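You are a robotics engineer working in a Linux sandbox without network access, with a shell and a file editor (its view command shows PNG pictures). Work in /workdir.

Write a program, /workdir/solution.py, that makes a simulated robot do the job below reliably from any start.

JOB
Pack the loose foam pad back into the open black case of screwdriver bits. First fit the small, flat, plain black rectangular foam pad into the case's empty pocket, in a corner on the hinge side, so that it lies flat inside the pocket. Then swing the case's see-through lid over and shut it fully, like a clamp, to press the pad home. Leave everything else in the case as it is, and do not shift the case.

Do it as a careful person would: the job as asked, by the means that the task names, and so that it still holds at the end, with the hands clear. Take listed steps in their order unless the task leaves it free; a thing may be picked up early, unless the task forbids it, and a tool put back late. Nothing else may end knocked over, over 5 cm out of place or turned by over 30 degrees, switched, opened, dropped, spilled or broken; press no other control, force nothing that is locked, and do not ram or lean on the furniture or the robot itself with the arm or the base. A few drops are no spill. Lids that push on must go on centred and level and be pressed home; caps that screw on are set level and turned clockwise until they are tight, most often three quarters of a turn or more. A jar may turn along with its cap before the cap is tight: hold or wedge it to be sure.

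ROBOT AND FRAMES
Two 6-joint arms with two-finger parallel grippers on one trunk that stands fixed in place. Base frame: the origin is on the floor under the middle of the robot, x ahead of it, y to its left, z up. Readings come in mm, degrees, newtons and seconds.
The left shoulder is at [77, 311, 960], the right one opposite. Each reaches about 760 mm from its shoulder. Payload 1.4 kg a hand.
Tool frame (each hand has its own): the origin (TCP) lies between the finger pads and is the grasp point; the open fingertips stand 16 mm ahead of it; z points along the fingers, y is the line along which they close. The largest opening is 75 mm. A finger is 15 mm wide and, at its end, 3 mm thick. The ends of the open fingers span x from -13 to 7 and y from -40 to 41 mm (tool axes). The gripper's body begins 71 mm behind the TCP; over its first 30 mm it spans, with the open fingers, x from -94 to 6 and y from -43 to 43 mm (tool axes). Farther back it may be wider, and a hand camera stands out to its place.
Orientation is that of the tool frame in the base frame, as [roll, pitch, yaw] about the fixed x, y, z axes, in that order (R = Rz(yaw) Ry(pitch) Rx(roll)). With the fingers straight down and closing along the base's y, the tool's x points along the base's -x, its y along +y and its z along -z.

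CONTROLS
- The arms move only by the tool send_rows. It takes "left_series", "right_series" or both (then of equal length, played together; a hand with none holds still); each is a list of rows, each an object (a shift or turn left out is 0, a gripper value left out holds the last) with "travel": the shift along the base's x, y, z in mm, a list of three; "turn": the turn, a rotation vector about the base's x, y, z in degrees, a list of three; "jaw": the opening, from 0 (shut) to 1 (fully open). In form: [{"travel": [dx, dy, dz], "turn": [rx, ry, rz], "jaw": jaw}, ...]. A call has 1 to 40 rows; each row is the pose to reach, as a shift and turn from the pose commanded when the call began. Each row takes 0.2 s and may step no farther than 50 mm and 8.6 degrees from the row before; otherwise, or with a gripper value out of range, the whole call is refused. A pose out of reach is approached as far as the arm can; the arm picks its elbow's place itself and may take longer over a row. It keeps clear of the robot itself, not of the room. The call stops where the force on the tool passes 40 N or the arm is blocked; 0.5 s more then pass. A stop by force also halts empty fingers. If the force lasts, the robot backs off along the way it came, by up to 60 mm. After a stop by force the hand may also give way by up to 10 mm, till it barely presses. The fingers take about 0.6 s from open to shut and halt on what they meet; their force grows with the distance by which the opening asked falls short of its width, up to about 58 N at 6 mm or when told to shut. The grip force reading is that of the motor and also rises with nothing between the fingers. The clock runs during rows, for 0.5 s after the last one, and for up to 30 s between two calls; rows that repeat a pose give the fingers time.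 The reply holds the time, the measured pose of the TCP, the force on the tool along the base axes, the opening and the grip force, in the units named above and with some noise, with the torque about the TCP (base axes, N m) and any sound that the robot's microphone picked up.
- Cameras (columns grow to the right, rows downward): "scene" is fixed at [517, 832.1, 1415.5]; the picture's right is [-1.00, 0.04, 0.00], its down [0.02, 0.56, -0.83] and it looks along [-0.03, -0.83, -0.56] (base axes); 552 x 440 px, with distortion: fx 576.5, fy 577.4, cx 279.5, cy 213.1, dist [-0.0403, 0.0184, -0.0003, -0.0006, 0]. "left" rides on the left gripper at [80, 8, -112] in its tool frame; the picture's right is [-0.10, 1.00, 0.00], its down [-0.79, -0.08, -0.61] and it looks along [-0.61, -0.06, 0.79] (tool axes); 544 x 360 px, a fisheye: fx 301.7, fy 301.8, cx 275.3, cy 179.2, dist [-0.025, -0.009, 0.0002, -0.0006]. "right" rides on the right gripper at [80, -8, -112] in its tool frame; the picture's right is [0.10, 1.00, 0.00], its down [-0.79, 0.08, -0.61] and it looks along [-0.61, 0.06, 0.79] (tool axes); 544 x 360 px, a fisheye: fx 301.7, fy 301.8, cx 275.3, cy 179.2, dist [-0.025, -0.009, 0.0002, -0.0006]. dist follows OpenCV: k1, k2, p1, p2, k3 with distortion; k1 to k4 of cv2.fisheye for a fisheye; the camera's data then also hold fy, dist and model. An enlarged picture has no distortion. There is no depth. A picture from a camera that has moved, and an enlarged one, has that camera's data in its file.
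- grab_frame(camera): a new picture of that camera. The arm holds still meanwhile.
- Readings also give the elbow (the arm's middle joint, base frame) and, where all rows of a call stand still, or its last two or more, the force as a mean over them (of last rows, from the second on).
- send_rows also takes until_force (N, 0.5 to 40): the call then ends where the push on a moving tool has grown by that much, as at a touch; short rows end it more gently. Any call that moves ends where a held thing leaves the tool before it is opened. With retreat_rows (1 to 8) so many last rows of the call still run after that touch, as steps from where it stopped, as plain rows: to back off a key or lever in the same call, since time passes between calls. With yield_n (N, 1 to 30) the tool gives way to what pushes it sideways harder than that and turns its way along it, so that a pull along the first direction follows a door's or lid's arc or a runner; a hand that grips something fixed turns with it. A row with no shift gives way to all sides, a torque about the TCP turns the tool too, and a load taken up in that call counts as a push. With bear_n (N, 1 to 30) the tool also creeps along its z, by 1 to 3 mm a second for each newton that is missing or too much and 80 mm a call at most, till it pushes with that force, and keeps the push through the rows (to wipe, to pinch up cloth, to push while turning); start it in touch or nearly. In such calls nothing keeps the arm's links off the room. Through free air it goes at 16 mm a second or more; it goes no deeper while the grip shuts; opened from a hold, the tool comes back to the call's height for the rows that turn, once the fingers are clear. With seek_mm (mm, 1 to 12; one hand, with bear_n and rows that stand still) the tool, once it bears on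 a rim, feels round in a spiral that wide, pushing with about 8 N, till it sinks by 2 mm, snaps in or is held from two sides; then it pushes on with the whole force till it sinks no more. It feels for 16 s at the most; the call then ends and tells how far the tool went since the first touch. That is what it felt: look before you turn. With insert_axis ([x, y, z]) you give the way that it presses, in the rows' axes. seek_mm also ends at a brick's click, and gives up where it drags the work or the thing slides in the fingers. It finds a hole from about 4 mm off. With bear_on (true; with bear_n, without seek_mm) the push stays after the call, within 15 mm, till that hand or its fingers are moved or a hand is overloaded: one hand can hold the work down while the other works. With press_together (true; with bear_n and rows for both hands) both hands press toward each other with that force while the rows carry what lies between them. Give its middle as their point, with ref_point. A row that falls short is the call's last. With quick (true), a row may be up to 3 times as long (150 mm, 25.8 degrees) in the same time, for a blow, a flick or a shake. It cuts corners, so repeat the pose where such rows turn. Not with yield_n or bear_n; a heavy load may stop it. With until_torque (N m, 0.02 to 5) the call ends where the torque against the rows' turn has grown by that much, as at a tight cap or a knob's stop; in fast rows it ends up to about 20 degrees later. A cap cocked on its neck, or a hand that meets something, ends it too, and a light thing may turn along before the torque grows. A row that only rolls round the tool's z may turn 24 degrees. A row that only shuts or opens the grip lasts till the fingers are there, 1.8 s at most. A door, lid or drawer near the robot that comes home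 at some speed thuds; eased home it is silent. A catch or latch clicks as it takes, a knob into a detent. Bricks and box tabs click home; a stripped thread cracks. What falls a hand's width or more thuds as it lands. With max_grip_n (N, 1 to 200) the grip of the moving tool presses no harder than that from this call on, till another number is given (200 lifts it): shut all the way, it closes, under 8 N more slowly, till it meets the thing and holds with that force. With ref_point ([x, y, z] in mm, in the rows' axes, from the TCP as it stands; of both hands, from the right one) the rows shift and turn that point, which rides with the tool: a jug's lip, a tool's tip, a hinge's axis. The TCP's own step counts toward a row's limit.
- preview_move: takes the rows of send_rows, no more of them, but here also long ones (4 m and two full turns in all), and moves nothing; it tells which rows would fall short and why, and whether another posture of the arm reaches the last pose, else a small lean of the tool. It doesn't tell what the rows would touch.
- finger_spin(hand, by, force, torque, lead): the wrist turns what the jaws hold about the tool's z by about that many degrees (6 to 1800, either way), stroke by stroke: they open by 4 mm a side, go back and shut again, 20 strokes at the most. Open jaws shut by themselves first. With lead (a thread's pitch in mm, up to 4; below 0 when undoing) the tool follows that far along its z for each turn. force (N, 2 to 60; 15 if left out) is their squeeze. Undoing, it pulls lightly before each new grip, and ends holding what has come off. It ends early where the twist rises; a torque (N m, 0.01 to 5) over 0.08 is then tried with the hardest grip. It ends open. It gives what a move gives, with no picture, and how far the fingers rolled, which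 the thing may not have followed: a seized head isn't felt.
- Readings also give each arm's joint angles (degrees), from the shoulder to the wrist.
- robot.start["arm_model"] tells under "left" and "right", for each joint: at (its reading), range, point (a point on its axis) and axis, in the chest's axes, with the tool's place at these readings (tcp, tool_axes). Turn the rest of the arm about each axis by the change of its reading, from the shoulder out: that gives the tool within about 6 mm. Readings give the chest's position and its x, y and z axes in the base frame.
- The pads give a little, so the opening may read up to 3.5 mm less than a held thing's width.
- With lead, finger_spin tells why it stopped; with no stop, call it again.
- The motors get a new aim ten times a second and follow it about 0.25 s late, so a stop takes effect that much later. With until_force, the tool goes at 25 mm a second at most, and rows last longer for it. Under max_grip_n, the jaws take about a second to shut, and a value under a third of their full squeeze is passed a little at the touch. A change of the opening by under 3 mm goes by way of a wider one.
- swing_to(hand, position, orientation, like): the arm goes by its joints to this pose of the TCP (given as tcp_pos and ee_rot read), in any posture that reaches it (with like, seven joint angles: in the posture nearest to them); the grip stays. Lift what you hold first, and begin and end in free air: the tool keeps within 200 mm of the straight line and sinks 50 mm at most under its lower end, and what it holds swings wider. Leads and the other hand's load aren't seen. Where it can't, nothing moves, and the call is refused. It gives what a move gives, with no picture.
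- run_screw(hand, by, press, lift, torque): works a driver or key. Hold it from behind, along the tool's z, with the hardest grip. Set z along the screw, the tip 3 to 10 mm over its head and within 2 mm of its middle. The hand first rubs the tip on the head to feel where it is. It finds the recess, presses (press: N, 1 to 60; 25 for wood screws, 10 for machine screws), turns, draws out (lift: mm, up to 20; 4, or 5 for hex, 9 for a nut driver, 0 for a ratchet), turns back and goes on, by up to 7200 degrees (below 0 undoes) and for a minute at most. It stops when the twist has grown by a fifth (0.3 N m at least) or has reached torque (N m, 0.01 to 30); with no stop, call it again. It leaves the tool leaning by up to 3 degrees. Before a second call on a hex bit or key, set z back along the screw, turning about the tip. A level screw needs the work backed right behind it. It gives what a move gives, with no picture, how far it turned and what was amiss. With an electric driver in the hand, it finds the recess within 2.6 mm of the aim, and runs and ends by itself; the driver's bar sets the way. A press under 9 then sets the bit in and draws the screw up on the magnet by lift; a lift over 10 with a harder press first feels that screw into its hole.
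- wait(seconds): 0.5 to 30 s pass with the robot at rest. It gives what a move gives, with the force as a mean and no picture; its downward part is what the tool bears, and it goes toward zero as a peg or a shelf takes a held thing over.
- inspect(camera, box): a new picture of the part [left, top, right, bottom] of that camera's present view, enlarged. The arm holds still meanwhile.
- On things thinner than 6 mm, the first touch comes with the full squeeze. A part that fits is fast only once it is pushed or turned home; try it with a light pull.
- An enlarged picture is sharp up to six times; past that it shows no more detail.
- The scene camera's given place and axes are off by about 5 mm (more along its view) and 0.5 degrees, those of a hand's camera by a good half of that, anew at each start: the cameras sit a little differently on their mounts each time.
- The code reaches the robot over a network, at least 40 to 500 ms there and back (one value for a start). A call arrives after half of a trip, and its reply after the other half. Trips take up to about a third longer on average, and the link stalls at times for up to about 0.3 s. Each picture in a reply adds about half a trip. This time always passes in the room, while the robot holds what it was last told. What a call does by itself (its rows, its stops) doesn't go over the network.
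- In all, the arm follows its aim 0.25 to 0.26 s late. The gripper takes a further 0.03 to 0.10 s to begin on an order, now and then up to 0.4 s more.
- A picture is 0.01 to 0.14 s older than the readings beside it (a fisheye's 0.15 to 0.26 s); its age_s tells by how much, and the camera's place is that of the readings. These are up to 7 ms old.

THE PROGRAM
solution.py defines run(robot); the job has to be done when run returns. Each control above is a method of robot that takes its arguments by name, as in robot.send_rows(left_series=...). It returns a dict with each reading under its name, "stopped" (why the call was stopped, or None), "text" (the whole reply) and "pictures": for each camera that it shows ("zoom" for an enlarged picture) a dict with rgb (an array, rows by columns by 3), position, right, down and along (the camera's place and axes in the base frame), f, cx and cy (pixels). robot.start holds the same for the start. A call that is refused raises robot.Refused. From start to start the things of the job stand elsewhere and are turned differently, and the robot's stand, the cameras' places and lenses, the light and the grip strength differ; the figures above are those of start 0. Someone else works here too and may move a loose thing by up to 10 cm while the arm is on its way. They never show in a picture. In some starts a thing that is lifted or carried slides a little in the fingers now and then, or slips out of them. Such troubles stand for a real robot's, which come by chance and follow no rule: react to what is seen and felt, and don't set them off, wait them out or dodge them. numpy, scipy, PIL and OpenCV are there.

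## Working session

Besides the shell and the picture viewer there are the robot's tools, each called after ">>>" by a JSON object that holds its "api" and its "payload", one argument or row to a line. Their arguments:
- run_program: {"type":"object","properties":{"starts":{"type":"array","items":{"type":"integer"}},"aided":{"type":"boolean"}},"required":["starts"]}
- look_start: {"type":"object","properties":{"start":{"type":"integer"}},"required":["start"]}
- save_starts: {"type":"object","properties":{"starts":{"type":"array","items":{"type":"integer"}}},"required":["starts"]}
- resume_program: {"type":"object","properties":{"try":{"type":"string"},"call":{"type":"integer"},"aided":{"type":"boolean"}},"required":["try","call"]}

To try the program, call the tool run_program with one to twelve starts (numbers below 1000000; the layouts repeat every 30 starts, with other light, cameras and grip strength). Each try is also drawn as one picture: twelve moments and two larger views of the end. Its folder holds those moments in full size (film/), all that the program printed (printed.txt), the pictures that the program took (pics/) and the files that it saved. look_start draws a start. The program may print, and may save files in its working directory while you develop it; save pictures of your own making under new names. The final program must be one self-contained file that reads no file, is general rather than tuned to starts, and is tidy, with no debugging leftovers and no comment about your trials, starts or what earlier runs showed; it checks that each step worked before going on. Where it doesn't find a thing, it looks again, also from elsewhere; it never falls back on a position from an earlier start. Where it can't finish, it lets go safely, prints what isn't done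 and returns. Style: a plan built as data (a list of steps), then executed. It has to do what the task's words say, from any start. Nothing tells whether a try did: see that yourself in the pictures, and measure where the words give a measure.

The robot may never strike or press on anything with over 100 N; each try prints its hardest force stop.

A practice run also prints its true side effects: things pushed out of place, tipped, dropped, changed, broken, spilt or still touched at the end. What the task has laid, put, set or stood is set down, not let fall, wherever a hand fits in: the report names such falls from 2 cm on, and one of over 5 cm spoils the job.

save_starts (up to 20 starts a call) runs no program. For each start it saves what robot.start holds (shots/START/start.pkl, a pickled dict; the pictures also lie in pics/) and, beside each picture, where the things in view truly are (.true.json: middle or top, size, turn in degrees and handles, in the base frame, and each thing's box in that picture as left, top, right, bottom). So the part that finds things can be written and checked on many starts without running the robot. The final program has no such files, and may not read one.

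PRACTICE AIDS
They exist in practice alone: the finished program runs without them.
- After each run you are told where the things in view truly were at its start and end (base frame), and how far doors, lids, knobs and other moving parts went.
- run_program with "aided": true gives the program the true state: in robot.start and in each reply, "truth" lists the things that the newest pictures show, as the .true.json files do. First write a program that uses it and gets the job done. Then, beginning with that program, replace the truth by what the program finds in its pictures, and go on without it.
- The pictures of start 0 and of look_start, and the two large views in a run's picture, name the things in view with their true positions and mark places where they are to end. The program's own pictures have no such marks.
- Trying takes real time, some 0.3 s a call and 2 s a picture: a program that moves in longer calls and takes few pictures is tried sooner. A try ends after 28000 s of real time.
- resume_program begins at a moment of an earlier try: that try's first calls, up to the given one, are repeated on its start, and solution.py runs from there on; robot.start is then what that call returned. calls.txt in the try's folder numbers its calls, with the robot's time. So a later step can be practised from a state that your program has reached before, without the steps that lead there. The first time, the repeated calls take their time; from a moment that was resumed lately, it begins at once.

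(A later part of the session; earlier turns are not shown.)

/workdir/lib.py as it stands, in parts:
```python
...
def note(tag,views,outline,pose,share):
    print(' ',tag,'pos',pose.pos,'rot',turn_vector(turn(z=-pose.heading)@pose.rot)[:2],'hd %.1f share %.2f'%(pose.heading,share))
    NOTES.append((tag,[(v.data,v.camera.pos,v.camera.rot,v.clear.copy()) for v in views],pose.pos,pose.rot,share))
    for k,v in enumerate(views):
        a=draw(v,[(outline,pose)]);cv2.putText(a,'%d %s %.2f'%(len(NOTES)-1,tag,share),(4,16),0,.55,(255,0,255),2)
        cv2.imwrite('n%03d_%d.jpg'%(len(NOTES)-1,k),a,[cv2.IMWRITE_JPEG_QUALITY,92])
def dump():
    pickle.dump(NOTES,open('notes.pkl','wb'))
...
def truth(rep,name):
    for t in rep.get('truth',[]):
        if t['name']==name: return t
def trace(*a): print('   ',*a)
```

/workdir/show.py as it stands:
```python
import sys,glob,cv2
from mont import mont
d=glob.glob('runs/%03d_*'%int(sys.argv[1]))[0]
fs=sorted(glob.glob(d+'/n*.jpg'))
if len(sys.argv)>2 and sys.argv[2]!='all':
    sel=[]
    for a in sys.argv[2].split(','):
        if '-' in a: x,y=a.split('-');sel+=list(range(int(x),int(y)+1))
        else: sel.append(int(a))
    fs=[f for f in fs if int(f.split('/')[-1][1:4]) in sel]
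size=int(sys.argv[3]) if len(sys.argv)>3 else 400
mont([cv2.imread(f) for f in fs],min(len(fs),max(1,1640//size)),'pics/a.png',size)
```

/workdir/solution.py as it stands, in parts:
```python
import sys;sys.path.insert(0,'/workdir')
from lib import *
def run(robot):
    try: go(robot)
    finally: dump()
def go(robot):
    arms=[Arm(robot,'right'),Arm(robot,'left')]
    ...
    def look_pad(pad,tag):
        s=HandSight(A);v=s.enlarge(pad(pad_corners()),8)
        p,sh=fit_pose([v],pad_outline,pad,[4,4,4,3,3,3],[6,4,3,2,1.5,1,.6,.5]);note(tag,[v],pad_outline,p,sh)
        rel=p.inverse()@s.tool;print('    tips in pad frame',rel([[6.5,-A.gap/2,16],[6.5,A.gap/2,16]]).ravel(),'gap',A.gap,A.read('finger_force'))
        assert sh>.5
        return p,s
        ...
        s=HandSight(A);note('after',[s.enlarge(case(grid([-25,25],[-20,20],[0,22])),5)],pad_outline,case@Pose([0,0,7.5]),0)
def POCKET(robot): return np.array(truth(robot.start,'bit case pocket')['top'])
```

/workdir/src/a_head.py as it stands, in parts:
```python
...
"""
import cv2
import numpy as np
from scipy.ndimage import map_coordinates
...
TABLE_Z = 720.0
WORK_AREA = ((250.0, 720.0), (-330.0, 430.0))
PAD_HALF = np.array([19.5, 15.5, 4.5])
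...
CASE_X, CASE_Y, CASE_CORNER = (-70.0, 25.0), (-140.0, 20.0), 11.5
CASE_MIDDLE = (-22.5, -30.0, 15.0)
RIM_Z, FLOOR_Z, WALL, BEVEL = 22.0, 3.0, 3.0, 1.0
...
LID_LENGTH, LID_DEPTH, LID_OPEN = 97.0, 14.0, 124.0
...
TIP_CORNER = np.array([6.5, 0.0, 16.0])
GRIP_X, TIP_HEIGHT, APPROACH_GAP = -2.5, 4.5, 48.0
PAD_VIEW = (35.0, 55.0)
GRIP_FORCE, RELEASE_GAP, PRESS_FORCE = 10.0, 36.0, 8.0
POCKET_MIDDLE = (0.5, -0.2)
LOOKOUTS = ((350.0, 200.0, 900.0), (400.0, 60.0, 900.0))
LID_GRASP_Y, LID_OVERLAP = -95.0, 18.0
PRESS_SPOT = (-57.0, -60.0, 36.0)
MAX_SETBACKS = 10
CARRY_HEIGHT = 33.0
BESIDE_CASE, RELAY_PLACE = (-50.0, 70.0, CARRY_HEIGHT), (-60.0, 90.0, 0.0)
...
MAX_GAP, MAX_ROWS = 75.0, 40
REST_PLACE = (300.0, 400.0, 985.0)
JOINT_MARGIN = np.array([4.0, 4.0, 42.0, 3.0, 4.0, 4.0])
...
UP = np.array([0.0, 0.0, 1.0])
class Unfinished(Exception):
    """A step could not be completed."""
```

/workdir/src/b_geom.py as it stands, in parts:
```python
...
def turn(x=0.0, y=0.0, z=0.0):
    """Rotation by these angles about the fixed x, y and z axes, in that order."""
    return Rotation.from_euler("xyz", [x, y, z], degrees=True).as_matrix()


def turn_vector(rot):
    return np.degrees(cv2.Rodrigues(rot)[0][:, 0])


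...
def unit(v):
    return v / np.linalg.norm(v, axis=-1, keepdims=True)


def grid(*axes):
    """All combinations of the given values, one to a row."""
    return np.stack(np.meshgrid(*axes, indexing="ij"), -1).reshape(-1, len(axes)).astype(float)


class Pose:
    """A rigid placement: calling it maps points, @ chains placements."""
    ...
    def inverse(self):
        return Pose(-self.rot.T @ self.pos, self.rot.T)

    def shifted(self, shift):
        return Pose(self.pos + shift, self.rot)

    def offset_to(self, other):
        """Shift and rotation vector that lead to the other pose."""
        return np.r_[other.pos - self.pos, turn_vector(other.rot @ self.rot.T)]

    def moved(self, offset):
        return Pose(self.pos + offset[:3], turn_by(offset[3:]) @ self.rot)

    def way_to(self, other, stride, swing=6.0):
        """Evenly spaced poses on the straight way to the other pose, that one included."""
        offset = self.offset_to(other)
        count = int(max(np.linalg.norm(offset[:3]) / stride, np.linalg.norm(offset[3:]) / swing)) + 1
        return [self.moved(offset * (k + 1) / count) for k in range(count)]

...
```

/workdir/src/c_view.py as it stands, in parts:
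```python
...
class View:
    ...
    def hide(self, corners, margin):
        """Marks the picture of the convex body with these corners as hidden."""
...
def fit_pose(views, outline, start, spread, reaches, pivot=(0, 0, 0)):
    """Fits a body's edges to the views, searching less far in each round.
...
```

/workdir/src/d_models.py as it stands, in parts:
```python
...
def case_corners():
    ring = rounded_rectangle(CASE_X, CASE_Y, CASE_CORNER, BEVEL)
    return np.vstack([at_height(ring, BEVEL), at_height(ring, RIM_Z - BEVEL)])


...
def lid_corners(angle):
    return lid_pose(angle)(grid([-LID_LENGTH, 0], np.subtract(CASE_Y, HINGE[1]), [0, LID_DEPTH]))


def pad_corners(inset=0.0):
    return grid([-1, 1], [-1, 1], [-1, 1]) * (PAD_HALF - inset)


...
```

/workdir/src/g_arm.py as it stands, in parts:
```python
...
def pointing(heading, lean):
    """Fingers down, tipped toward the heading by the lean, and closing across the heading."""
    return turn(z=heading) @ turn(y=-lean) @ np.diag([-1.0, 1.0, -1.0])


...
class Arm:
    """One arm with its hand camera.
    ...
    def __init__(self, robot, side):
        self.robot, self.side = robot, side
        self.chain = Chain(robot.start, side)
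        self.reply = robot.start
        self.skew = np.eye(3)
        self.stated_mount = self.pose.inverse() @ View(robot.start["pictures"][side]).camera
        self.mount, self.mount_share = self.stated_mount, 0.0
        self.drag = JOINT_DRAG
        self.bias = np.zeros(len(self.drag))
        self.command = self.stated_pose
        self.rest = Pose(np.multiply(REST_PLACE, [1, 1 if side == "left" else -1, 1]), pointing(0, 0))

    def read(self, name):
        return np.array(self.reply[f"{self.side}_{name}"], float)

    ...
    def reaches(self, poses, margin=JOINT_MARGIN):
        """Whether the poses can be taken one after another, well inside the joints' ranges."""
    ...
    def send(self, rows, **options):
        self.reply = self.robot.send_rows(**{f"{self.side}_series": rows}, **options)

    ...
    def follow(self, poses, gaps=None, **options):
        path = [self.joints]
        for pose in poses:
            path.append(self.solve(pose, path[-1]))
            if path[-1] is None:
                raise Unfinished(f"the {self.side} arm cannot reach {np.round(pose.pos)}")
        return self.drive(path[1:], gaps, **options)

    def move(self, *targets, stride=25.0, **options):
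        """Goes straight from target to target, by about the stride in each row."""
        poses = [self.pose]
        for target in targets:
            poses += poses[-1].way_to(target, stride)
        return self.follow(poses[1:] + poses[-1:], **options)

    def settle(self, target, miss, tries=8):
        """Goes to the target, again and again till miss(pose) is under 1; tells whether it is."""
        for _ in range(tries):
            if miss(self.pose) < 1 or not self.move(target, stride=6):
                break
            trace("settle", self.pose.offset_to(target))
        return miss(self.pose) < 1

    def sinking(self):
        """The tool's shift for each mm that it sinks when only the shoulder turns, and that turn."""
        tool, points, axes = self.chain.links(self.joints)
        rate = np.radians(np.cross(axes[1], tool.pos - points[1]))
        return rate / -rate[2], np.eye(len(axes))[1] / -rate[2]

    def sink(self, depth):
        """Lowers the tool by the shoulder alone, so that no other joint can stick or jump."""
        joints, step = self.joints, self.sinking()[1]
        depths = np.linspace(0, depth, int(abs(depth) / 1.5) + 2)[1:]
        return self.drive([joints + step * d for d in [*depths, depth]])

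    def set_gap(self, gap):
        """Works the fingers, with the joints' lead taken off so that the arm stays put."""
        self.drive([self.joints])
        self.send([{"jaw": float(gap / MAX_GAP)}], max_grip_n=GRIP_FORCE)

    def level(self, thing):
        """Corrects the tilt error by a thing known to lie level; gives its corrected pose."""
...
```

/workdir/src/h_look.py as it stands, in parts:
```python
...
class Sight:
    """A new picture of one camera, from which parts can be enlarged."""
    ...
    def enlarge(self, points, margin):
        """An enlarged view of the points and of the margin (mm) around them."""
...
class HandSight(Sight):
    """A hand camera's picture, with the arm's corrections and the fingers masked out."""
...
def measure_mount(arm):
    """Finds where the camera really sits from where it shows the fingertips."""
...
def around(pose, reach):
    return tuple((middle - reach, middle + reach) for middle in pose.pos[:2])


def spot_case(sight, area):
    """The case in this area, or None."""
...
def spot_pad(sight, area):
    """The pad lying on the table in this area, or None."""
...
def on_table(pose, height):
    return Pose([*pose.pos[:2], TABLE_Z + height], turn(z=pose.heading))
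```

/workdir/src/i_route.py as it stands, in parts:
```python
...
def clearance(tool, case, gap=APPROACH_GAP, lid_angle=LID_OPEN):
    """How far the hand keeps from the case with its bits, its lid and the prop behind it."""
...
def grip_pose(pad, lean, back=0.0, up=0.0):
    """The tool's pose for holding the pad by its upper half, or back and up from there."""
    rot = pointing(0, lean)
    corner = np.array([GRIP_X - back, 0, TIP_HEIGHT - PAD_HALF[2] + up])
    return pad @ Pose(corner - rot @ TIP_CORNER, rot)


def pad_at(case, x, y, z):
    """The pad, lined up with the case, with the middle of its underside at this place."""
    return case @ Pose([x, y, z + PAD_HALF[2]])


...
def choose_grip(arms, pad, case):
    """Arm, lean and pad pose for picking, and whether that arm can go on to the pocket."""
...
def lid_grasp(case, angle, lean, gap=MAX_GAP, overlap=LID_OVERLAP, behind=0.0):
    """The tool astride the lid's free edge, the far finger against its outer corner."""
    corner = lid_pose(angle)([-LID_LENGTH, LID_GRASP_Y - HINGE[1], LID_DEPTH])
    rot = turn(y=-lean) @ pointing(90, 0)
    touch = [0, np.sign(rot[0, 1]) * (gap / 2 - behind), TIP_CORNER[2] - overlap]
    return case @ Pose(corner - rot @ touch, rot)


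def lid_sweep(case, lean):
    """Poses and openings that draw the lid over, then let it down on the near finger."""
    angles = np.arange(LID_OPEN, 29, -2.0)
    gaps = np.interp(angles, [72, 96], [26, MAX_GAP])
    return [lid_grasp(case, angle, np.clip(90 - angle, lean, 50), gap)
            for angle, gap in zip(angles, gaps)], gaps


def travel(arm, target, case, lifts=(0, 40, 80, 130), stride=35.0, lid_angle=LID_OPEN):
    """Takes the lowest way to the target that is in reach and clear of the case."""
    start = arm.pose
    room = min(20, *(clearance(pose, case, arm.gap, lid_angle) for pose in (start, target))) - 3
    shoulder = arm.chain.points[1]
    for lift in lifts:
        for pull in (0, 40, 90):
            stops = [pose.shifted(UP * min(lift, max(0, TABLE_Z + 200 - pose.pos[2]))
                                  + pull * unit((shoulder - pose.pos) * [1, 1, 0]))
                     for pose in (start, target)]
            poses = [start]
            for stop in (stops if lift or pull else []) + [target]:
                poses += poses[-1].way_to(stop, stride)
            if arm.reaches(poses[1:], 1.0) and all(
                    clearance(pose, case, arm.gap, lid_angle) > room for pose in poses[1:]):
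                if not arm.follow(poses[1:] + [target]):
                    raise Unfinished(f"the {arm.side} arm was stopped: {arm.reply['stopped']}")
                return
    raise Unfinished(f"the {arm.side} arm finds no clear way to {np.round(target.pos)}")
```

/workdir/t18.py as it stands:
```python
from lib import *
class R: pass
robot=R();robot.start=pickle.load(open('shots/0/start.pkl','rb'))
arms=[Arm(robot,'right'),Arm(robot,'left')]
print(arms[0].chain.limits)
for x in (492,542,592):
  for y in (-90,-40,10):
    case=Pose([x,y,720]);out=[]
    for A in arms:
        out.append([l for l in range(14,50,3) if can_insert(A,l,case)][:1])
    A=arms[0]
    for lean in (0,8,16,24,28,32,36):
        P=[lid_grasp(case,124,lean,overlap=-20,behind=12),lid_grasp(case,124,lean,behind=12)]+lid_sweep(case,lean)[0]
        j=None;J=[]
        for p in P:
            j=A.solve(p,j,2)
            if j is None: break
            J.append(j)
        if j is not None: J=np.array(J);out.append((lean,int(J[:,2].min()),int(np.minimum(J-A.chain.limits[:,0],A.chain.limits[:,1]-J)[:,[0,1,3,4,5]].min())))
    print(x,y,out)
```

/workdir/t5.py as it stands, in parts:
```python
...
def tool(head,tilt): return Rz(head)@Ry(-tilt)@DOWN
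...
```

```bash
cd /workdir && sed -i 's/pointing(90, 0)/pointing(90, 22)/' src/i_route.py && sed -i 's/for lean in (0,8,16,24,28,32,36)/for lean in (0,8,16,20,24,28,32)/' t18.py && OMP_NUM_THREADS=1 python t18.py; cat t13.py; OMP_NUM_THREADS=1 python t13.py
```

```text
[[-148.  173.]
 [ -88.  118.]
 [   2.  175.]
 [ -88.   88.]
 [   2.  178.]
 [-118.  118.]]
492 -90 [[14], [32], (0, 43, 15), (8, 67, 33), (16, 82, 33), (20, 88, 33), (24, 94, 33), (28, 99, 33), (32, 104, 33)]
492 -40 [[14], [23], (0, 36, 14), (8, 63, 35), (16, 78, 37), (20, 84, 37), (24, 90, 37), (28, 95, 37), (32, 100, 37)]
492 10 [[20], [14], (8, 55, 34), (16, 71, 42), (20, 78, 42), (24, 84, 42), (28, 89, 42), (32, 94, 42)]
542 -90 [[14], [44], (8, 33, 18), (16, 60, 37), (20, 68, 37), (24, 75, 37), (28, 82, 37), (32, 87, 36)]
542 -40 [[20], [32], (8, 17, 13), (16, 54, 41), (20, 63, 42), (24, 71, 42), (28, 77, 42), (32, 83, 42)]
542 10 [[29], [23], (16, 44, 39), (20, 55, 47), (24, 63, 47), (28, 70, 47), (32, 76, 46)]
592 -90 [[26], [], (20, 35, 36), (24, 49, 36), (28, 59, 36), (32, 66, 36)]
592 -40 [[32], [44], (20, 17, 30), (24, 41, 41), (28, 53, 41), (32, 61, 40)]
592 10 [[41], [35], (24, 23, 39), (28, 42, 45), (32, 52, 45)]
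from lib import *
import time
for s in range(30):
    st=pickle.load(open(f'shots/{s}/start.pkl','rb'));T={t['name']:t for t in json.load(open(f'shots/{s}/pics/000_scene.true.json'))['things']}
    class R: start=st
    arms=[Arm(R,'right'),Arm(R,'left')]
    case=Pose(np.array(T['bit case pocket']['top'])-[0,0,3]);pad=Pose(T['foam pad']['centre'],turn(z=T['foam pad']['yaw']+90))
    t=time.time()
    try:
        a,lean,p,d=choose_grip(arms,pad,case);x=''
        if not d:
            b,l2,p2,d2=choose_grip(arms,pad_at(case,*RELAY_PLACE),case);x=(b.side,l2,d2)
        print(s,case.pos[:2],pad.pos[:2],a.side,lean,round(p.heading),d,x,'%.1f'%(time.time()-t),a.solve(grip_pose(p,lean)),'clear %.0f'%clearance(grip_pose(p,lean),case))
    except Unfinished as e: print(s,e)
0 [592. -40.] [560. 192.] left 20 -44 False ('right', 32, True) 0.3 [ 11.14  59.74  69.75  33.5   79.3  -31.26] clear 161
1 [542. -40.] [486.  39.] right 20 63 True  0.0 [ 37.75  68.05  53.18  40.55  81.61 -23.9 ] clear 35
2 [542. -40.] [555. 242.] left 32 -43 True  0.2 [  2.51  50.57  91.2   12.81  69.87 -35.91] clear 215
3 [492. -90.] [485. 139.] left 32 19 True  0.3 [ 25.77  43.93 104.4    7.74 111.91  40.07] clear 152
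4 [592. -40.] [510. 196.] left 20 -58 False ('right', 32, True) 0.4 [ 11.46  50.58  87.76  27.6   75.62 -44.76] clear 171
5 [542. -90.] [521.  -6.] right 29 -33 True  0.2 [ 37.13  71.89  45.99  51.45 117.12  67.55] clear 34
6 [542.  10.] [514. 245.] left 23 -70 True  0.1 [  3.78  50.84  87.24  32.2   69.05 -64.42] clear 179
7 [492. -40.] [471. 242.] left 23 -37 True  0.1 [  6.14  40.15 109.34  10.49  78.44 -28.81] clear 206
8 [542. -90.] [457.  83.] left 20 -24 False ('right', 20, True) 0.4 [28.84 47.02 95.49 17.57 91.65  4.55] clear 114
9 [542. -90.] [468. 124.] right 35 4 True  0.3 [ 50.76  70.92  50.7   32.76 114.7   41.07] clear 153
10 [542.  10.] [553. 239.] left 23 84 True  0.1 [ 10.17  66.2   56.26  59.3  112.93  94.53] clear 77
11 [542. -40.] [459. 183.] left 32 70 True  0.3 [ 24.08  49.02  92.28  41.25 121.91  94.82] clear 80
12 [542. -90.] [490. 101.] left 20 -6 False ('right', 20, True) 0.4 [25.52 51.15 87.15 22.76 96.56 18.42] clear 134
13 [592.  10.] [589. 187.] left 35 41 True  0.1 [ 18.04  62.01  68.11  30.06 119.46  53.78] clear 56
14 [492. -40.] [394. 152.] right 23 63 True  0.1 [53.07 68.79 52.47 36.07 86.14 -9.15] clear 94
15 [542.  10.] [552. 183.] left 23 10 True  0.1 [14.64 55.48 79.04 24.39 99.38 22.9 ] clear 108
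16 [592. -90.] [557.  39.] left 26 -17 False ('right', 26, True) 0.5 [28.48 65.01 60.8  28.63 95.   10.34] clear 77
17 [492. -40.] [417. 112.] left 23 -56 True  0.1 [ 25.84  38.38 112.9    8.56  78.68 -28.14] clear 102
18 [542.  10.] [494. 279.] left 23 60 True  0.1 [  6.03  46.74  95.32  28.15 110.92  64.22] clear 135
19 [492.  10.] [478. 260.] left 20 -10 True  0.1 [  5.28  41.71 105.95  12.41  88.38  -4.44] clear 178
20 [542. -90.] [544. 147.] left 20 44 False ('right', 20, True) 0.4 [ 19.3   62.6   63.5   44.6  107.79  61.84] clear 125
21 [592. -90.] [471. -49.] right 26 66 True  0.1 [ 28.76  50.09  90.34  18.35  74.61 -34.35] clear 27
22 [542. -90.] [423.  47.] right 20 -43 True  0.0 [ 45.68  66.22  56.02  57.28 109.99  88.59] clear 98
23 [492. -90.] [444. 140.] left 32 -14 True  0.3 [ 23.96  35.92 122.28  -9.82  95.26   8.47] clear 174
24 [492. -90.] [392.  86.] right 20 37 True  0.0 [49.72 58.05 73.42 28.98 94.32 11.98] clear 112
25 [492. -40.] [462. 135.] left 23 1 True  0.1 [ 23.82  42.85 104.24  11.85  99.44  23.06] clear 115
26 [492. -90.] [500. 116.] left 32 -97 True  0.3 [ 16.02  56.33  77.75  40.33  58.45 -79.4 ] clear 148
27 [542. -40.] [505. 161.] left 32 -28 True  0.3 [ 15.88  43.1  107.66  -2.18  83.62 -10.32] clear 147
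28 [492.  10.] [329. 181.] right 20 45 True  0.0 [61.32 69.65 50.03 41.06 95.52 15.38] clear 132
29 [542. -40.] [395.  52.] right 20 18 True  0.0 [47.44 53.96 81.39 27.05 99.68 27.93] clear 70
```

```bash
cd /workdir && cat > src/j_job.py <<'E'
# ---------------------------------------------------------------- what is known

class Job:
    """The arms, and where the things were last seen."""

    def __init__(self, robot):
        self.robot = robot
        self.arms = [Arm(robot, side) for side in ("right", "left")]
        self.arm = None                 # the arm that is out of its rest
        self.case = self.pad = None     # the pad's pose is where it last lay
        self.held = None                # the pad in the tool's frame, while it is gripped
        self.lean, self.direct = 0, False
        self.lid_angle = LID_OPEN

    def go(self, target, stride=35.0):
        travel(self.arm, target, self.case, self.lid_angle, stride)

    def rise(self, height):
        self.arm.move(self.arm.pose.shifted(height * UP), stride=10)

    def use(self, arm):
        """Puts this arm to work and sends the other to its rest."""
        for other in self.arms:
            if other is not arm and np.linalg.norm(other.pose.pos - other.rest.pos) > 30:
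                travel(other, other.rest, self.case, self.lid_angle)
        self.arm = arm

    def sights(self):
        """Ever new looks over the table: the scene camera's, then those of each hand."""
        yield Sight(self.robot, "scene")
        self.use(None)
        yield Sight(self.robot, "scene")
        for arm in self.arms:
            self.use(arm)
            for place in LOOKOUTS:
                self.go(Pose(np.multiply(place, [1, arm.outward, 1]), pointing(0, 15)))
                yield HandSight(arm)

    def search(self, spot, name):
        for sight in self.sights():
            pose = spot(sight, WORK_AREA)
            if pose is not None:
                return pose
        raise Unfinished(f"no camera shows the {name}")

    def carrying(self, x, y, z):
        """The tool's pose that brings the held pad's underside to this place of the case."""
        return pad_at(self.case, x, y, z) @ self.held.inverse()

    def pad_in_case(self, tool):
        """The held pad's underside in the case's frame, for this pose of the tool."""
        return self.case.inverse() @ tool @ self.held @ Pose(-PAD_HALF[2] * UP)


def require(condition, trouble):
    if not condition:
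        raise Unfinished(trouble)


def track_pad(sight, pad):
    """The pad near where it is expected, against the bare table."""
    view = sight.enlarge(pad(pad_corners()), 8)
    pad, share = fit_pose([view], pad_outline, pad, [4, 4, 4, 3, 3, 3], [6, 4, 3, 2, 1.5, 1, 0.6, 0.5])
    note("track pad", [view], pad_outline, pad, share)
    require(share > 0.7, "the pad is not where it should be")
    return pad


def check_grip(job):
    """Measures how the pad sits in the fingers; gives the picture with the pad masked out."""
    arm = job.arm
    require(abs(arm.gap - 2 * PAD_HALF[1]) < 4, "the fingers do not hold the pad")
    sight = HandSight(arm)
    pad = track_pad(sight, sight.tool @ job.held)
    job.held = sight.tool.inverse() @ pad
    along, _, height = job.held.inverse()(TIP_CORNER) + PAD_HALF[2] * UP
    cant = (grip_pose(Pose(), job.lean) @ job.held).slant
    trace("grip along %.1f height %.1f cant %.1f gap %.1f force %.1f" % (along, height, cant, arm.gap, arm.read("finger_force")))
    require(abs(along - GRIP_X) < 6 and 2 < height < 6.5 and cant < 6, "the pad sits badly in the fingers")
    sight.covers.append(pad(pad_corners()))
    return sight


def track_case(job):
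    """Measures the case anew from over the pocket, and sees that a held pad has not slid."""
    sight = HandSight(job.arm)
    views = [sight.wide, sight.enlarge(job.case(grid(CASE_X, [-25, CASE_Y[1]], [0, RIM_Z])), 3)]
    if job.held is not None:
        pad = sight.tool @ job.held
        seen, share = fit_pose(views[1:], pad_outline, pad, [2] * 6, [3, 2, 1, 0.6])
        note("held pad", views[1:], pad_outline, seen, share)
        trace("slide", pad.offset_to(seen))
        for view in views:
            view.hide(pad(pad_corners()), 1.5)
    case, share = fit_pose(views, case_details, job.case, [3, 3, 3, 2, 2, 2],
                           [4, 3, 2, 1.5, 1, 0.7, 0.7], CASE_MIDDLE)
    note("track case", views, case_details, case, share)
    require(share > 0.6, "the hand camera has lost the case")
    job.case = job.arm.level(case)
    compare(job)


def lay_down(job, place):
    """Sets the held pad down on the table."""
    job.go(grip_pose(place, job.lean, up=15), stride=12)
    job.arm.move(grip_pose(place, job.lean, up=-2), stride=4)
    job.pad = place


def let_go(job):
    """Frees the hand without dropping anything, and lifts it clear."""
    if job.held is not None:
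        if job.arm.gap > PAD_HALF[1]:
            lay_down(job, job.pad)
        job.arm.set_gap(APPROACH_GAP)
        job.held = None
    if job.arm is not None and job.arm.pose.pos[2] < TABLE_Z + 50:
        job.rise(40)


# ---------------------------------------------------------------- steps

def find_case(job):
    job.case = on_table(job.search(spot_case, "case"), 0)


def find_pad(job):
    let_go(job)
    if job.arm is not None:
        job.use(None)
    job.pad = on_table(job.search(spot_pad, "pad"), PAD_HALF[2])


def reach_for_pad(job):
    """Takes the hand that suits best to the pad, and follows if the pad has been moved."""
    for _ in range(4):
        arm, job.lean, pad, job.direct = choose_grip(job.arms, job.pad, job.case)
        trace("grip", arm.side, job.lean, job.direct)
        job.use(arm)
        arm.set_gap(APPROACH_GAP)
        job.go(grip_pose(pad, job.lean, *PAD_VIEW))
        measure_mount(arm)
        seen = spot_pad(HandSight(arm), around(pad, 130))
        require(seen is not None, "the hand camera does not show the pad")
        seen = arm.level(seen)
        job.pad = seen if seen.rot[:, 0] @ pad.rot[:, 0] > 0 else seen @ Pose(rot=turn(z=180))
        change = pad.offset_to(job.pad)
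        if np.linalg.norm(change[:2]) < 25 and abs(change[5]) < 12:
            return
    raise Unfinished("the pad keeps moving")


def grip_pad(job):
    """Grips the pad by its upper half, so that the lower half can enter the pocket."""
    arm = job.arm

    def miss(tool):
        return np.abs(tool.offset_to(grip_pose(job.pad, job.lean)) / [2.5, 2, 0.8, 1.5, 1.5, 2]).max()

    arm.move(grip_pose(job.pad, job.lean, up=18), stride=12)
    measure_mount(arm)
    for _ in range(4):
        job.pad = arm.level(track_pad(HandSight(arm), job.pad))
        if miss(arm.pose) < 1.2:
            break
        arm.settle(grip_pose(job.pad, job.lean), miss)
    job.held = arm.pose.inverse() @ job.pad
    before = arm.pose; trace("closing")
    arm.set_gap(0)
    trace("closed, moved", before.offset_to(arm.pose))
    check_grip(job)


def bring_pad(job):
    """Carries the pad low over the table to beside the case, and measures both from there."""
    if job.pad_in_case(job.arm.pose).pos[2] < CARRY_HEIGHT - 5:
        job.rise(CARRY_HEIGHT - job.pad_in_case(job.arm.pose).pos[2])
    if not job.direct:
        lay_down(job, pad_at(job.case, *RELAY_PLACE))
        raise Unfinished("the pad needs another grip to reach the pocket")
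    for _ in range(3):
        job.go(job.carrying(*BESIDE_CASE), stride=12)
        seen = spot_case(check_grip(job), around(job.case, 110))
        require(seen is not None, "the hand camera does not show the case")
        expected, job.case = job.case, job.arm.level(seen)
        if np.linalg.norm(job.case.pos - expected.pos) < 25:
            return
    raise Unfinished("the case keeps moving")


def lower_pad(job):
    """Lines the pad up over the pocket and lowers it till the fingertips rest on the rim."""
    arm = job.arm

    def landing(tool):
        pad = job.pad_in_case(tool)
        return pad.pos + (pad.pos[2] - RIM_Z) * job.case.rot.T @ arm.sinking()[0]

    def miss(tool):
        pad = job.pad_in_case(tool)
        return max(*np.abs(landing(tool)[:2] - POCKET_MIDDLE) / 0.8,
                   abs(pad.pos[2] - RIM_Z - HOVER - 0.5) / 2.5, abs(pad.heading) / 1.2)

    for place in ((-20, 35, CARRY_HEIGHT), (0, 0, CARRY_HEIGHT)):
        require(arm.move(job.carrying(*place), stride=8), "the pad was lost on the way")
        track_case(job)
    for _ in range(4):
        for _ in range(4):
            hover = job.carrying(*POCKET_MIDDLE, RIM_Z).shifted(-HOVER * arm.sinking()[0])
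            arm.settle(hover, miss)
            track_case(job)
            trace("landing", landing(arm.pose), "miss %.2f" % miss(arm.pose))
            if miss(arm.pose) < 1.3:
                break
        tips = job.held.inverse()(TIP_CORNER)[2] + PAD_HALF[2]
        arm.sink(job.pad_in_case(arm.pose).pos[2] - RIM_Z + tips + 2)
        track_case(job)
        trace("tips %.1f" % tips, "sunk", RIM_Z - job.pad_in_case(arm.pose).pos[2])
        if job.pad_in_case(arm.pose).pos[2] < RIM_Z - tips / 2 + 1:
            return
        arm.sink(-8)
    raise Unfinished("the pad does not enter the pocket")


def release_pad(job):
    job.arm.set_gap(RELEASE_GAP)
    job.held = None
    job.arm.sink(-12)


def seat_pad(job):
    """Touches the pad with the shut fingertips: it lies flat if they get down to its top."""
    arm = job.arm

    def tips_at(height):
        return job.case @ Pose([-2, 0, height] - pointing(0, job.lean) @ TIP_CORNER, pointing(0, job.lean))

    top = FLOOR_Z + 2 * PAD_HALF[2]
    arm.move(tips_at(45), stride=8)
    track_case(job)
    arm.set_gap(0)
    arm.move(tips_at(top + 8), tips_at(top - 6), stride=3)
    track_case(job)
    height = (job.case.inverse() @ arm.pose)(TIP_CORNER)[2]
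    trace("seat tips at", (job.case.inverse() @ arm.pose)(TIP_CORNER))
    arm.move(tips_at(45), stride=6)
    require(abs(height - top) < 4, "the pad does not lie flat in the pocket")


def swing_lid(job):
    """Draws the lid over its hinge and lets it down on the near finger."""
    let_go(job)
    for arm, lean in ((arm, lean) for arm in job.arms for lean in LID_LEANS):
        entry = [lid_grasp(job.case, LID_OPEN, lean, overlap=overlap, behind=LID_ROOM)
                 for overlap in (-25, LID_OVERLAP - 3)]
        sweep, gaps = lid_sweep(job.case, lean)
        if arm.reaches(entry + sweep, 0.9 * JOINT_MARGIN):
            break
    else:
        raise Unfinished("neither hand can reach the lid")
    trace("lid", arm.side, lean)
    job.use(arm)
    job.go(entry[0].shifted([-60, 0, 50]))
    arm.set_gap(MAX_GAP)
    require(arm.move(*entry, stride=10), "the hand was stopped at the lid")
    peek(job, "behind")
    require(arm.move(sweep[0], stride=4) and arm.follow(sweep, gaps), "the lid does not swing")
    peek(job, "swept")
    arm.move(sweep[-1].shifted(job.case.rot @ [-45, 0, 0]), stride=3)
    peek(job, "left")
    job.lid_angle = 0


def press_lid(job):
    """Presses the lid home at its front edge with the shut fingertips."""
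    arm = job.arm

    def tips_at(shift):
        rot = pointing(0, 15)
        return job.case @ Pose(np.add(PRESS_SPOT, shift) - rot @ TIP_CORNER, rot)

    job.rise(30)
    job.go(tips_at([0, 0, 50]))
    arm.set_gap(0)
    peek(job, "over")
    arm.move(tips_at([0, 0, -1]), stride=5)
    peek(job, "touch")
    arm.send([{}] * 10, bear_n=PRESS_FORCE, insert_axis=[0, 0, -1])
    peek(job, "pressed")
    arm.command = arm.stated_pose
    arm.move(tips_at([0, 0, 50]), stride=8)
    arm.set_gap(MAX_GAP)
    peek(job, "after")
    job.go(tips_at([-20, 110, 20]))
    peek(job, "side")


def withdraw(job):
    let_go(job)
    job.use(None)


# ---------------------------------------------------------------- plan

Step = namedtuple("Step", "aim action back_to")

PLAN = [
    Step("find the case", find_case, back_to=find_case),
    Step("find the pad", find_pad, back_to=find_pad),
    Step("reach for the pad", reach_for_pad, back_to=find_pad),
    Step("grip the pad", grip_pad, back_to=find_pad),
    Step("bring the pad to the case", bring_pad, back_to=find_pad),
    Step("lower the pad into the pocket", lower_pad, back_to=bring_pad),
    Step("let go of the pad", release_pad, back_to=release_pad),
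    Step("see that the pad lies flat", seat_pad, back_to=find_pad),
    Step("swing the lid over", swing_lid, back_to=swing_lid),
    Step("press the lid shut", press_lid, back_to=swing_lid),
    Step("take the hands away", withdraw, back_to=withdraw),
]


def run(robot):
    job = Job(robot)
    actions = [step.action for step in PLAN]
    index = setbacks = 0
    while index < len(PLAN) and setbacks <= MAX_SETBACKS:
        step = PLAN[index]
        trace("==", step.aim)
        try:
            step.action(job)
            index += 1
        except (Unfinished, robot.Refused) as trouble:
            print(f"{step.aim}: {trouble}")
            index, setbacks = actions.index(step.back_to), setbacks + 1
    if index < len(PLAN):
        print("Not done:", "; ".join(step.aim for step in PLAN[index:-1]))
        try:
            withdraw(job)
        except (Unfinished, robot.Refused) as trouble:
            print(f"The hands could not be taken away: {trouble}")
E
python - <<'E'
s=open('/workdir/src/a_head.py').read()
s=s.replace('import cv2\n','from collections import namedtuple\n\nimport cv2\n')
s=s.replace("LID_GRASP_Y, LID_OVERLAP = -95.0, 18.0\n","LID_GRASP_Y, LID_OVERLAP, LID_ROOM = -90.0, 18.0, 12.0\nLID_LEANS = (8, 12, 16, 20, 24, 28, 32)\nHOVER = 4.0\n").replace("MAX_SETBACKS = 10","MAX_SETBACKS = 4")
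open('/workdir/src/a_head.py','w').write(s)
s=open('/workdir/src/g_arm.py').read()
s=s.replace('''        self.rest = Pose(np.multiply(REST_PLACE, [1, 1 if side == "left" else -1, 1]), pointing(0, 0))''','''        self.outward = 1 if side == "left" else -1
        self.rest = Pose(np.multiply(REST_PLACE, [1, self.outward, 1]), pointing(0, 0))''')
open('/workdir/src/g_arm.py','w').write(s)
s=open('/workdir/src/i_route.py').read()
i=s.index('def travel(')
s=s[:i]+'''def travel(arm, target, case, lid_angle, stride=35.0):
    """Takes the lowest way to the target that is in reach and clear of the case."""

    def room(pose):
        return np.inf if case is None else clearance(pose, case, arm.gap, lid_angle)

    start, shoulder = arm.pose, arm.chain.points[1]
    least = min(20, room(start), room(target)) - 3
    for lift, pull in grid([0, 20, 40, 80, 130], [0, 40, 90]):
        stops = [pose.shifted(UP * np.clip(TABLE_Z + 200 - pose.pos[2], 0, lift)
                              + pull * unit((shoulder - pose.pos) * [1, 1, 0]))
                 for pose in (start, target) if lift or pull]
        poses = [start]
        for stop in stops + [target]:
            poses += poses[-1].way_to(stop, stride)
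        if all(room(pose) > least for pose in poses) and arm.reaches(poses[1:], 1.0):
            trace("travel", arm.side, lift, pull, len(poses))
            if not arm.follow(poses[1:] + [target]):
                raise Unfinished(f"the {arm.side} arm was stopped ({arm.reply['stopped']})")
            return
    raise Unfinished(f"the {arm.side} arm finds no clear way to {np.round(target.pos)}")


'''
open('/workdir/src/i_route.py','w').write(s)
s=open('/workdir/lib.py').read()
s+='''
def POCKET(robot): return np.array(truth(robot.start,'bit case pocket')['top'])
def compare(job):
    if 'truth' not in job.robot.start: return
    r=job.robot.wait(seconds=.5) if False else job.robot.last
    tp=truth(r,'foam pad')
    if job.held is not None:
        rel=job.pad_in_case(job.arm.pose)
        print('  >> rel',rel.pos,turn_vector(rel.rot),'true',tp and (np.array(tp['centre'])-POCKET(job.robot)-[0,0,1.5],tp['yaw'],tp['tilt']))
    else: print('  >> true pad',tp and (np.array(tp['centre'])-POCKET(job.robot)-[0,0,1.5],tp['yaw'],tp['tilt']))
def peek(job,tag):
    s=HandSight(job.arm);r=job.robot.last
    note(tag,[s.wide],case_details,job.case,0)
    s=Sight(job.robot,'scene');note(tag,[s.enlarge(job.case(np.vstack([case_corners(),lid_corners(60)])),10)],case_details,job.case,0)
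    l=truth(job.robot.last,'bit case lid')
    print('  >> lid',tag,l and (l['now'],l['pivot']),'tip',(job.case.inverse()@job.arm.pose)(TIP_CORNER),job.arm.read('contact_force'),job.arm.reply['stopped'])
class Spy:
    def __init__(s,robot): s._r=robot;s.start=robot.start;s.Refused=robot.Refused;s.last=robot.start
    def __getattr__(s,n):
        f=getattr(s._r,n)
        def g(**k):
            r=s.last=f(**k)
            odd=[x for x in r['text'].split('\\n') if any(w in x.lower() for w in('sound','heard','click','thud','reach','left the','slip','pressed'))]
            if r.get('stopped') or odd: print('  !!',n,r.get('stopped'),odd)
            return r
        return g
'''
open('/workdir/lib.py','w').write(s)
open('/workdir/solution.py','w').write('''import sys;sys.path.insert(0,'/workdir')
import lib
def run(robot):
    try: lib.run(lib.Spy(robot))
    finally: lib.dump()
''')
E
cp solution.py devsol.py; OMP_NUM_THREADS=1 python -c "import lib"
```

```text
(no output)
```

>>> {"api": "run_program", "payload": {
  "starts": [29],
  "aided": true
}}

```text
start 29: the program ran to its end; ended at 189 s after 133 calls; force stops 0; side effects: bit case was pushed out of place; picture: runs/019_start29/film.png
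truly, at the start (base frame, mm): foam pad middle [395.0, 52.0, 724.0], turned 108.0 degrees; bit case pocket top [542.0, -40.0, 723.0], turned -90.0 degrees; bit case lid middle [607.0, -100.0, 778.0], turned to 123.8 degrees (shut 0.0, open 180.0); small opening pick middle [490.0, -39.0, 733.0], turned -90.0 degrees; bit magnetiser middle [497.0, -40.0, 727.0], turned -90.0 degrees; star bit middle [495.0, -99.0, 737.0], turned -90.0 degrees; flat bit middle [483.0, -163.0, 737.0], turned -90.0 degrees; square bit middle [483.0, -155.0, 737.0], turned -90.0 degrees; flat bit middle [483.0, -171.0, 737.0], turned -90.0 degrees; square bit middle [483.0, -147.0, 737.0], turned -90.0 degrees; square bit middle [483.0, -139.0, 737.0], turned -90.0 degrees; hex bit middle [483.0, -131.0, 737.0], turned -90.0 degrees; star bit middle [508.0, -91.0, 737.0], turned -90.0 degrees; hex bit middle [483.0, -115.0, 737.0], turned -90.0 degrees; star bit middle [495.0, -107.0, 737.0], turned -90.0 degrees; star bit middle [508.0, -99.0, 737.0], turned -90.0 degrees
truly, at the end (base frame, mm): foam pad middle [535.0, 43.0, 727.0], turned 76.0 degrees; bit case pocket top [535.0, 43.0, 723.0], turned -102.0 degrees; bit case lid middle [500.0, -11.0, 753.0], turned to -0.0 degrees (shut 0.0, open 180.0); blue brush middle [370.0, 563.0, 723.0], turned -82.0 degrees; plastic spudger middle [410.0, 560.0, 722.0], turned -94.0 degrees; alcohol pad middle [490.0, 550.0, 734.0], turned -90.0 degrees; flat bit middle [452.0, -65.0, 737.0], turned -102.0 degrees; flat bit middle [464.0, -67.0, 737.0], turned -102.0 degrees; flat bit middle [476.0, -70.0, 737.0], turned -102.0 degrees; square bit middle [454.0, -57.0, 737.0], turned -102.0 degrees; flat bit middle [488.0, -72.0,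 737.0], turned -102.0 degrees; square bit middle [466.0, -59.0, 737.0], turned -102.0 degrees; flat bit middle [500.0, -75.0, 737.0], turned -102.0 degrees; square bit middle [477.0, -62.0, 737.0], turned -102.0 degrees; microfibre cloth middle [424.0, 748.0, 721.0]
truly, parts that move: bit case lid turns from 0 (shut) to 180 (open) degrees: 123.8 at the start, -0 to 124.1 on the way, -0 at the end
] [-0.61  0.45 -0.27] true (array([ 1. , -1. , 17.5]), 90.0, 1)
    tips 3.5 sunk 3.7895860760515383
    == let go of the pad
    == see that the pad lies flat
  track case pos [542.89 -39.54 718.03] rot [-0.14 -0.06] hd -1.5 share 0.82
  >> true pad (array([-1. ,  2. ,  2.5]), 88.0, 0)
  track case pos [542.38 -39.79 716.85] rot [-0.13  0.31] hd -1.5 share 0.78
  >> true pad (array([0. , 2. , 2.5]), 88.0, 0)
    seat tips at [-1.79 -0.51 13.48]
    == swing the lid over
    lid right 16
    travel right 0.0 0.0 17
  behind pos [542.55 -39.72 716.86] rot [0. 0.] hd -1.5 share 0.00
  behind pos [542.55 -39.72 716.86] rot [0. 0.] hd -1.5 share 0.00
  >> lid behind (124.1, [569.0, -98.0, 742.0]) tip [ 71.94 -91.11  69.01] [-6.7 -2.4  0.7] None
  swept pos [542.55 -39.72 716.86] rot [0. 0.] hd -1.5 share 0.00
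  swept pos [542.55 -39.72 716.86] rot [0. 0.] hd -1.5 share 0.00
  >> lid swept (21.2, [569.0, -98.0, 742.0]) tip [-44.1  -90.31  58.36] [ 1.5 -1.4  2. ] None
  !! send_rows None ['heard: click']
  left pos [542.55 -39.72 716.86] rot [0. 0.] hd -1.5 share 0.00
  left pos [542.55 -39.72 716.86] rot [0. 0.] hd -1.5 share 0.00
  >> lid left (-0.0, [569.0, -98.0, 742.0]) tip [-87.6  -88.21  62.35] [ 2.   0.5 -2. ] None
    == press the lid shut
    travel right 0.0 0.0 19
  over pos [542.55 -39.72 716.86] rot [0. 0.] hd -1.5 share 0.00
  over pos [542.55 -39.72 716.86] rot [0. 0.] hd -1.5 share 0.00
  >> lid over (-0.0, [569.0, -98.0, 742.0]) tip [-58.7  -59.01  86.41] [-1.6 -1.3 -0.2] None
  touch pos [542.55 -39.72 716.86] rot [0. 0.] hd -1.5 share 0.00
  touch pos [542.55 -39.72 716.86] rot [0. 0.] hd -1.5 share 0.00
  >> lid touch (-0.0, [569.0, -98.0, 742.0]) tip [-55.68 -59.    37.4 ] [0.4 1.  3.4] None
  pressed pos [542.55 -39.72 716.86] rot [0. 0.] hd -1.5 share 0.00
  pressed pos [542.55 -39.72 716.86] rot [0. 0.] hd -1.5 share 0.00
  >> lid pressed (-0.0, [569.0, -98.0, 742.0]) tip [-55.68 -59.    36.5 ] [-1.1  0.4  9.9] None
  after pos [542.55 -39.72 716.86] rot [0. 0.] hd -1.5 share 0.00
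  after pos [542.55 -39.72 716.86] rot [0. 0.] hd -1.5 share 0.00
  >> lid after (-0.0, [569.0, -98.0, 742.0]) tip [-59.54 -61.54  45.5 ] [-1.5 -0.9  1.2] None
    travel right 0.0 0.0 5
  side pos [542.55 -39.72 716.86] rot [0. 0.] hd -1.5 share 0.00
  side pos [542.55 -39.72 716.86] rot [0. 0.] hd -1.5 share 0.00
  >> lid side (-0.0, [551.0, -20.0, 742.0]) tip [-72.13  42.71  38.98] [-4.9 -5.8  1.8] None
    == take the hands away
    travel right 0.0 0.0 15
```

```bash
cd /workdir && head -95 runs/019_start29/printed.txt | cut -c1-200; ls runs/019_start29/n*.jpg | wc -l; python show.py 19 18-39 330
```

```text
    == find the case
  spot case pos [541.75 -37.55 729.2 ] rot [1.   0.39] hd 0.1 share 0.93
    == find the pad
  spot pad 0.92 pos [394.3   54.27 735.79] rot [ 0.47 -0.05] hd 17.4 share 0.93
    == reach for the pad
    grip right 20 True
    travel left 0.0 0.0 10
    travel right 0.0 0.0 10
  fingers pos [359.99  44.5  792.46] rot [177.28   0.02] hd -162.6 share 1.00
  spot pad 0.69 pos [394.15  46.93 722.38] rot [0.15 1.26] hd 16.3 share 1.00
    == grip the pad
  fingers pos [391.86  46.65 757.92] rot [-177.24    0.03] hd -163.4 share 0.99
  track pad pos [397.16  44.12 723.03] rot [-0.04 -0.2 ] hd 16.7 share 0.00
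grip the pad: the pad is not where it should be
    == find the pad
    travel right 0.0 0.0 16
    travel right 0.0 0.0 8
  spot pad 0.65 pos [337.15  -7.37 735.43] rot [0.22 0.28] hd 6.7 share 0.93
    == reach for the pad
    grip right 23 True
    travel right 0.0 0.0 8
  fingers pos [298.52  -8.65 797.25] rot [-176.09    0.11] hd -173.1 share 1.00
  spot pad 0.77 pos [339.42  -1.58 722.63] rot [-0.34 -4.66] hd 6.7 share 0.95
    == grip the pad
  fingers pos [329.81  -1.31 754.42] rot [176.45   0.  ] hd -173.2 share 1.00
  track pad pos [339.75  -1.19 720.8 ] rot [0.5  4.46] hd 6.8 share 1.00
    settle [-0.17  0.8  -0.07  0.29  0.    0.01]
  track pad pos [341.7   -0.61 722.32] rot [-0.13  0.23] hd 6.8 share 1.00
    closing
    closed, moved [ 0.6   1.5   0.6   0.3  -0.17  0.02]
  track pad pos [342.12  -0.61 723.  ] rot [0.23 0.12] hd 6.8 share 1.00
    grip along -1.3 height 3.5 cant 0.8 gap 30.1 force 13.9
    == bring the pad to the case
    travel right 0.0 0.0 14
  track pad pos [491.53  32.83 759.17] rot [0.2  0.16] hd 0.3 share 1.00
    grip along -1.3 height 3.5 cant 1.2 gap 30.1 force 14.2
  spot case pos [539.91 -45.55 718.72] rot [0.23 0.44] hd -2.4 share 0.78
    == lower the pad into the pocket
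  held pad pos [522.85  -7.5  758.68] rot [ 0.22 -0.42] hd -2.9 share 1.00
    slide [-0.02 -0.02 -0.02 -0.24 -0.01 -0.32]
  track case pos [544.05 -45.43 717.35] rot [-0.34 -0.06] hd -1.9 share 0.80
  >> rel [-22.57  36.91  37.34] [ 0.83 -0.29 -0.72] true (array([-22. ,  37. ,  35.5]), 89.0, 0)
  held pad pos [545.85 -43.56 754.49] rot [-0.13 -0.25] hd -2.0 share 0.31
    slide [ 0.29  0.25 -0.3  -0.26 -0.1  -0.16]
  track case pos [544.76 -43.36 716.59] rot [-0.3   0.22] hd -2.0 share 0.82
  >> rel [ 0.86 -1.08 33.74] [ 0.37 -0.41  0.11] true (array([ 2. , -1. , 31.5]), 90.0, 0)
    settle [ 1.18 -0.38 -0.33  0.08 -0.2   0.09]
    settle [-1.62 -0.28 -0.53 -0.1   0.21  0.21]
    settle [-0.82 -1.48  0.67 -0.18  0.21 -0.13]
    settle [ 1.18  1.62  1.07  0.09 -0.09 -0.01]
    settle [ 1.78  0.72  1.07  0.18 -0.3  -0.07]
    settle [ 0.48  0.12  0.37  0.09 -0.09 -0.01]
  held pad pos [547.38 -42.64 745.64] rot [-0.28 -0.67] hd -2.3 share 0.48
    slide [ 1.15 -0.25 -0.91 -0.25 -0.73 -0.35]
  track case pos [543.79 -41.7  717.06] rot [ 0.26 -0.09] hd -1.7 share 0.92
  >> rel [ 2.48 -0.87 25.16] [-0.36  0.18 -0.3 ] true (array([ 3. , -1. , 23.5]), 90.0, 1)
    landing [ 1.47 -1.48 22.  ] miss 1.60
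    settle [-0.73 -0.58  1.83 -0.1   0.13 -0.  ]
    settle [ 2.37  1.72  1.73  0.26 -0.28  0.05]
    settle [-1.03 -0.08 -2.47 -0.01  0.12  0.04]
  held pad pos [546.19 -41.52 751.  ] rot [0.25 0.1 ] hd -1.9 share 0.44
    slide [-0.32 -0.47  1.07  0.27  0.19 -0.18]
  track case pos [543.38 -41.56 716.85] rot [-0.04  0.04] hd -1.7 share 0.91
  >> rel [ 3.17  0.32 28.68] [ 0.04 -0.16 -0.07] true (array([ 3. ,  1. , 27.5]), 90.0, 1)
    landing [ 1.08 -0.94 22.  ] miss 0.92
  held pad pos [545.97 -42.92 744.85] rot [-0.23  0.25] hd -2.0 share 0.53
    slide [-0.02 -0.53 -0.06  0.03 -0.14 -0.09]
  track case pos [543.67 -42.27 716.98] rot [ 0.08 -0.16] hd -1.7 share 0.91
  >> rel [ 2.28 -0.37 23.42] [-0.41  0.6  -0.24] true (array([ 3. ,  0. , 22.5]), 90.0, 1)
    tips 3.5 sunk -1.4225214195618925
    settle [-0.33 -1.02  0.16 -0.05 -0.1  -0.15]
    settle [-0.63  0.28 -0.14  0.04  0.2   0.19]
  held pad pos [547.32 -42.13 746.94] rot [-0.33 -0.55] hd -2.3 share 0.44
    slide [ 0.97 -0.25 -0.74 -0.28 -0.39 -0.41]
  track case pos [543.81 -41.69 717.8 ] rot [0.   0.03] hd -1.7 share 0.89
  >> rel [ 2.2  -0.38 25.34] [-0.03 -0.22 -0.14] true (array([ 3. ,  0. , 24.5]), 90.0, 1)
    landing [ 1.14 -1.02 22.  ] miss 1.03
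  held pad pos [544.19 -43.27 739.88] rot [-0.27  0.41] hd -2.3 share 0.65
    slide [ 0.67 -0.21 -0.47  0.18  0.06 -0.5 ]
  track case pos [542.95 -41.55 717.81] rot [ 0.21 -0.07] hd -1.5 share 0.87
  >> rel [ 0.92 -1.73 18.21] [-0.61  0.45 -0.27] true (array([ 1. , -1. , 17.5]), 90.0, 1)
    tips 3.5 sunk 3.7895860760515383
    == let go of the pad
    == see that the pad lies flat
  track case pos [542.89 -39.54 718.03] rot [-0.14 -0.06] hd -1.5 share 0.82
  >> true pad (array([-1. ,  2. ,  2.5]), 88.0, 0)
  track case pos [542.38 -39.79 716.85] rot [-0.13  0.31] hd -1.5 share 0.78
  >> true pad (array([0. , 2. , 2.5]), 88.0, 0)
    seat tips at [-1.79 -0.51 13.48]
    == swing the lid over
    lid right 16
    travel right 0.0 0.0 17
  behind pos [542.55 -39.72 716.86] rot [0. 0.] hd -1.5 share 0.00
  behind pos [542.55 -39.72 716.86] rot [0. 0.] hd -1.5 share 0.00
  >> lid behind (124.1, [569.0, -98.0, 742.0]) tip [ 71.94 -91.11  69.01] [-6.7 -2.4  0.7] None
56
```

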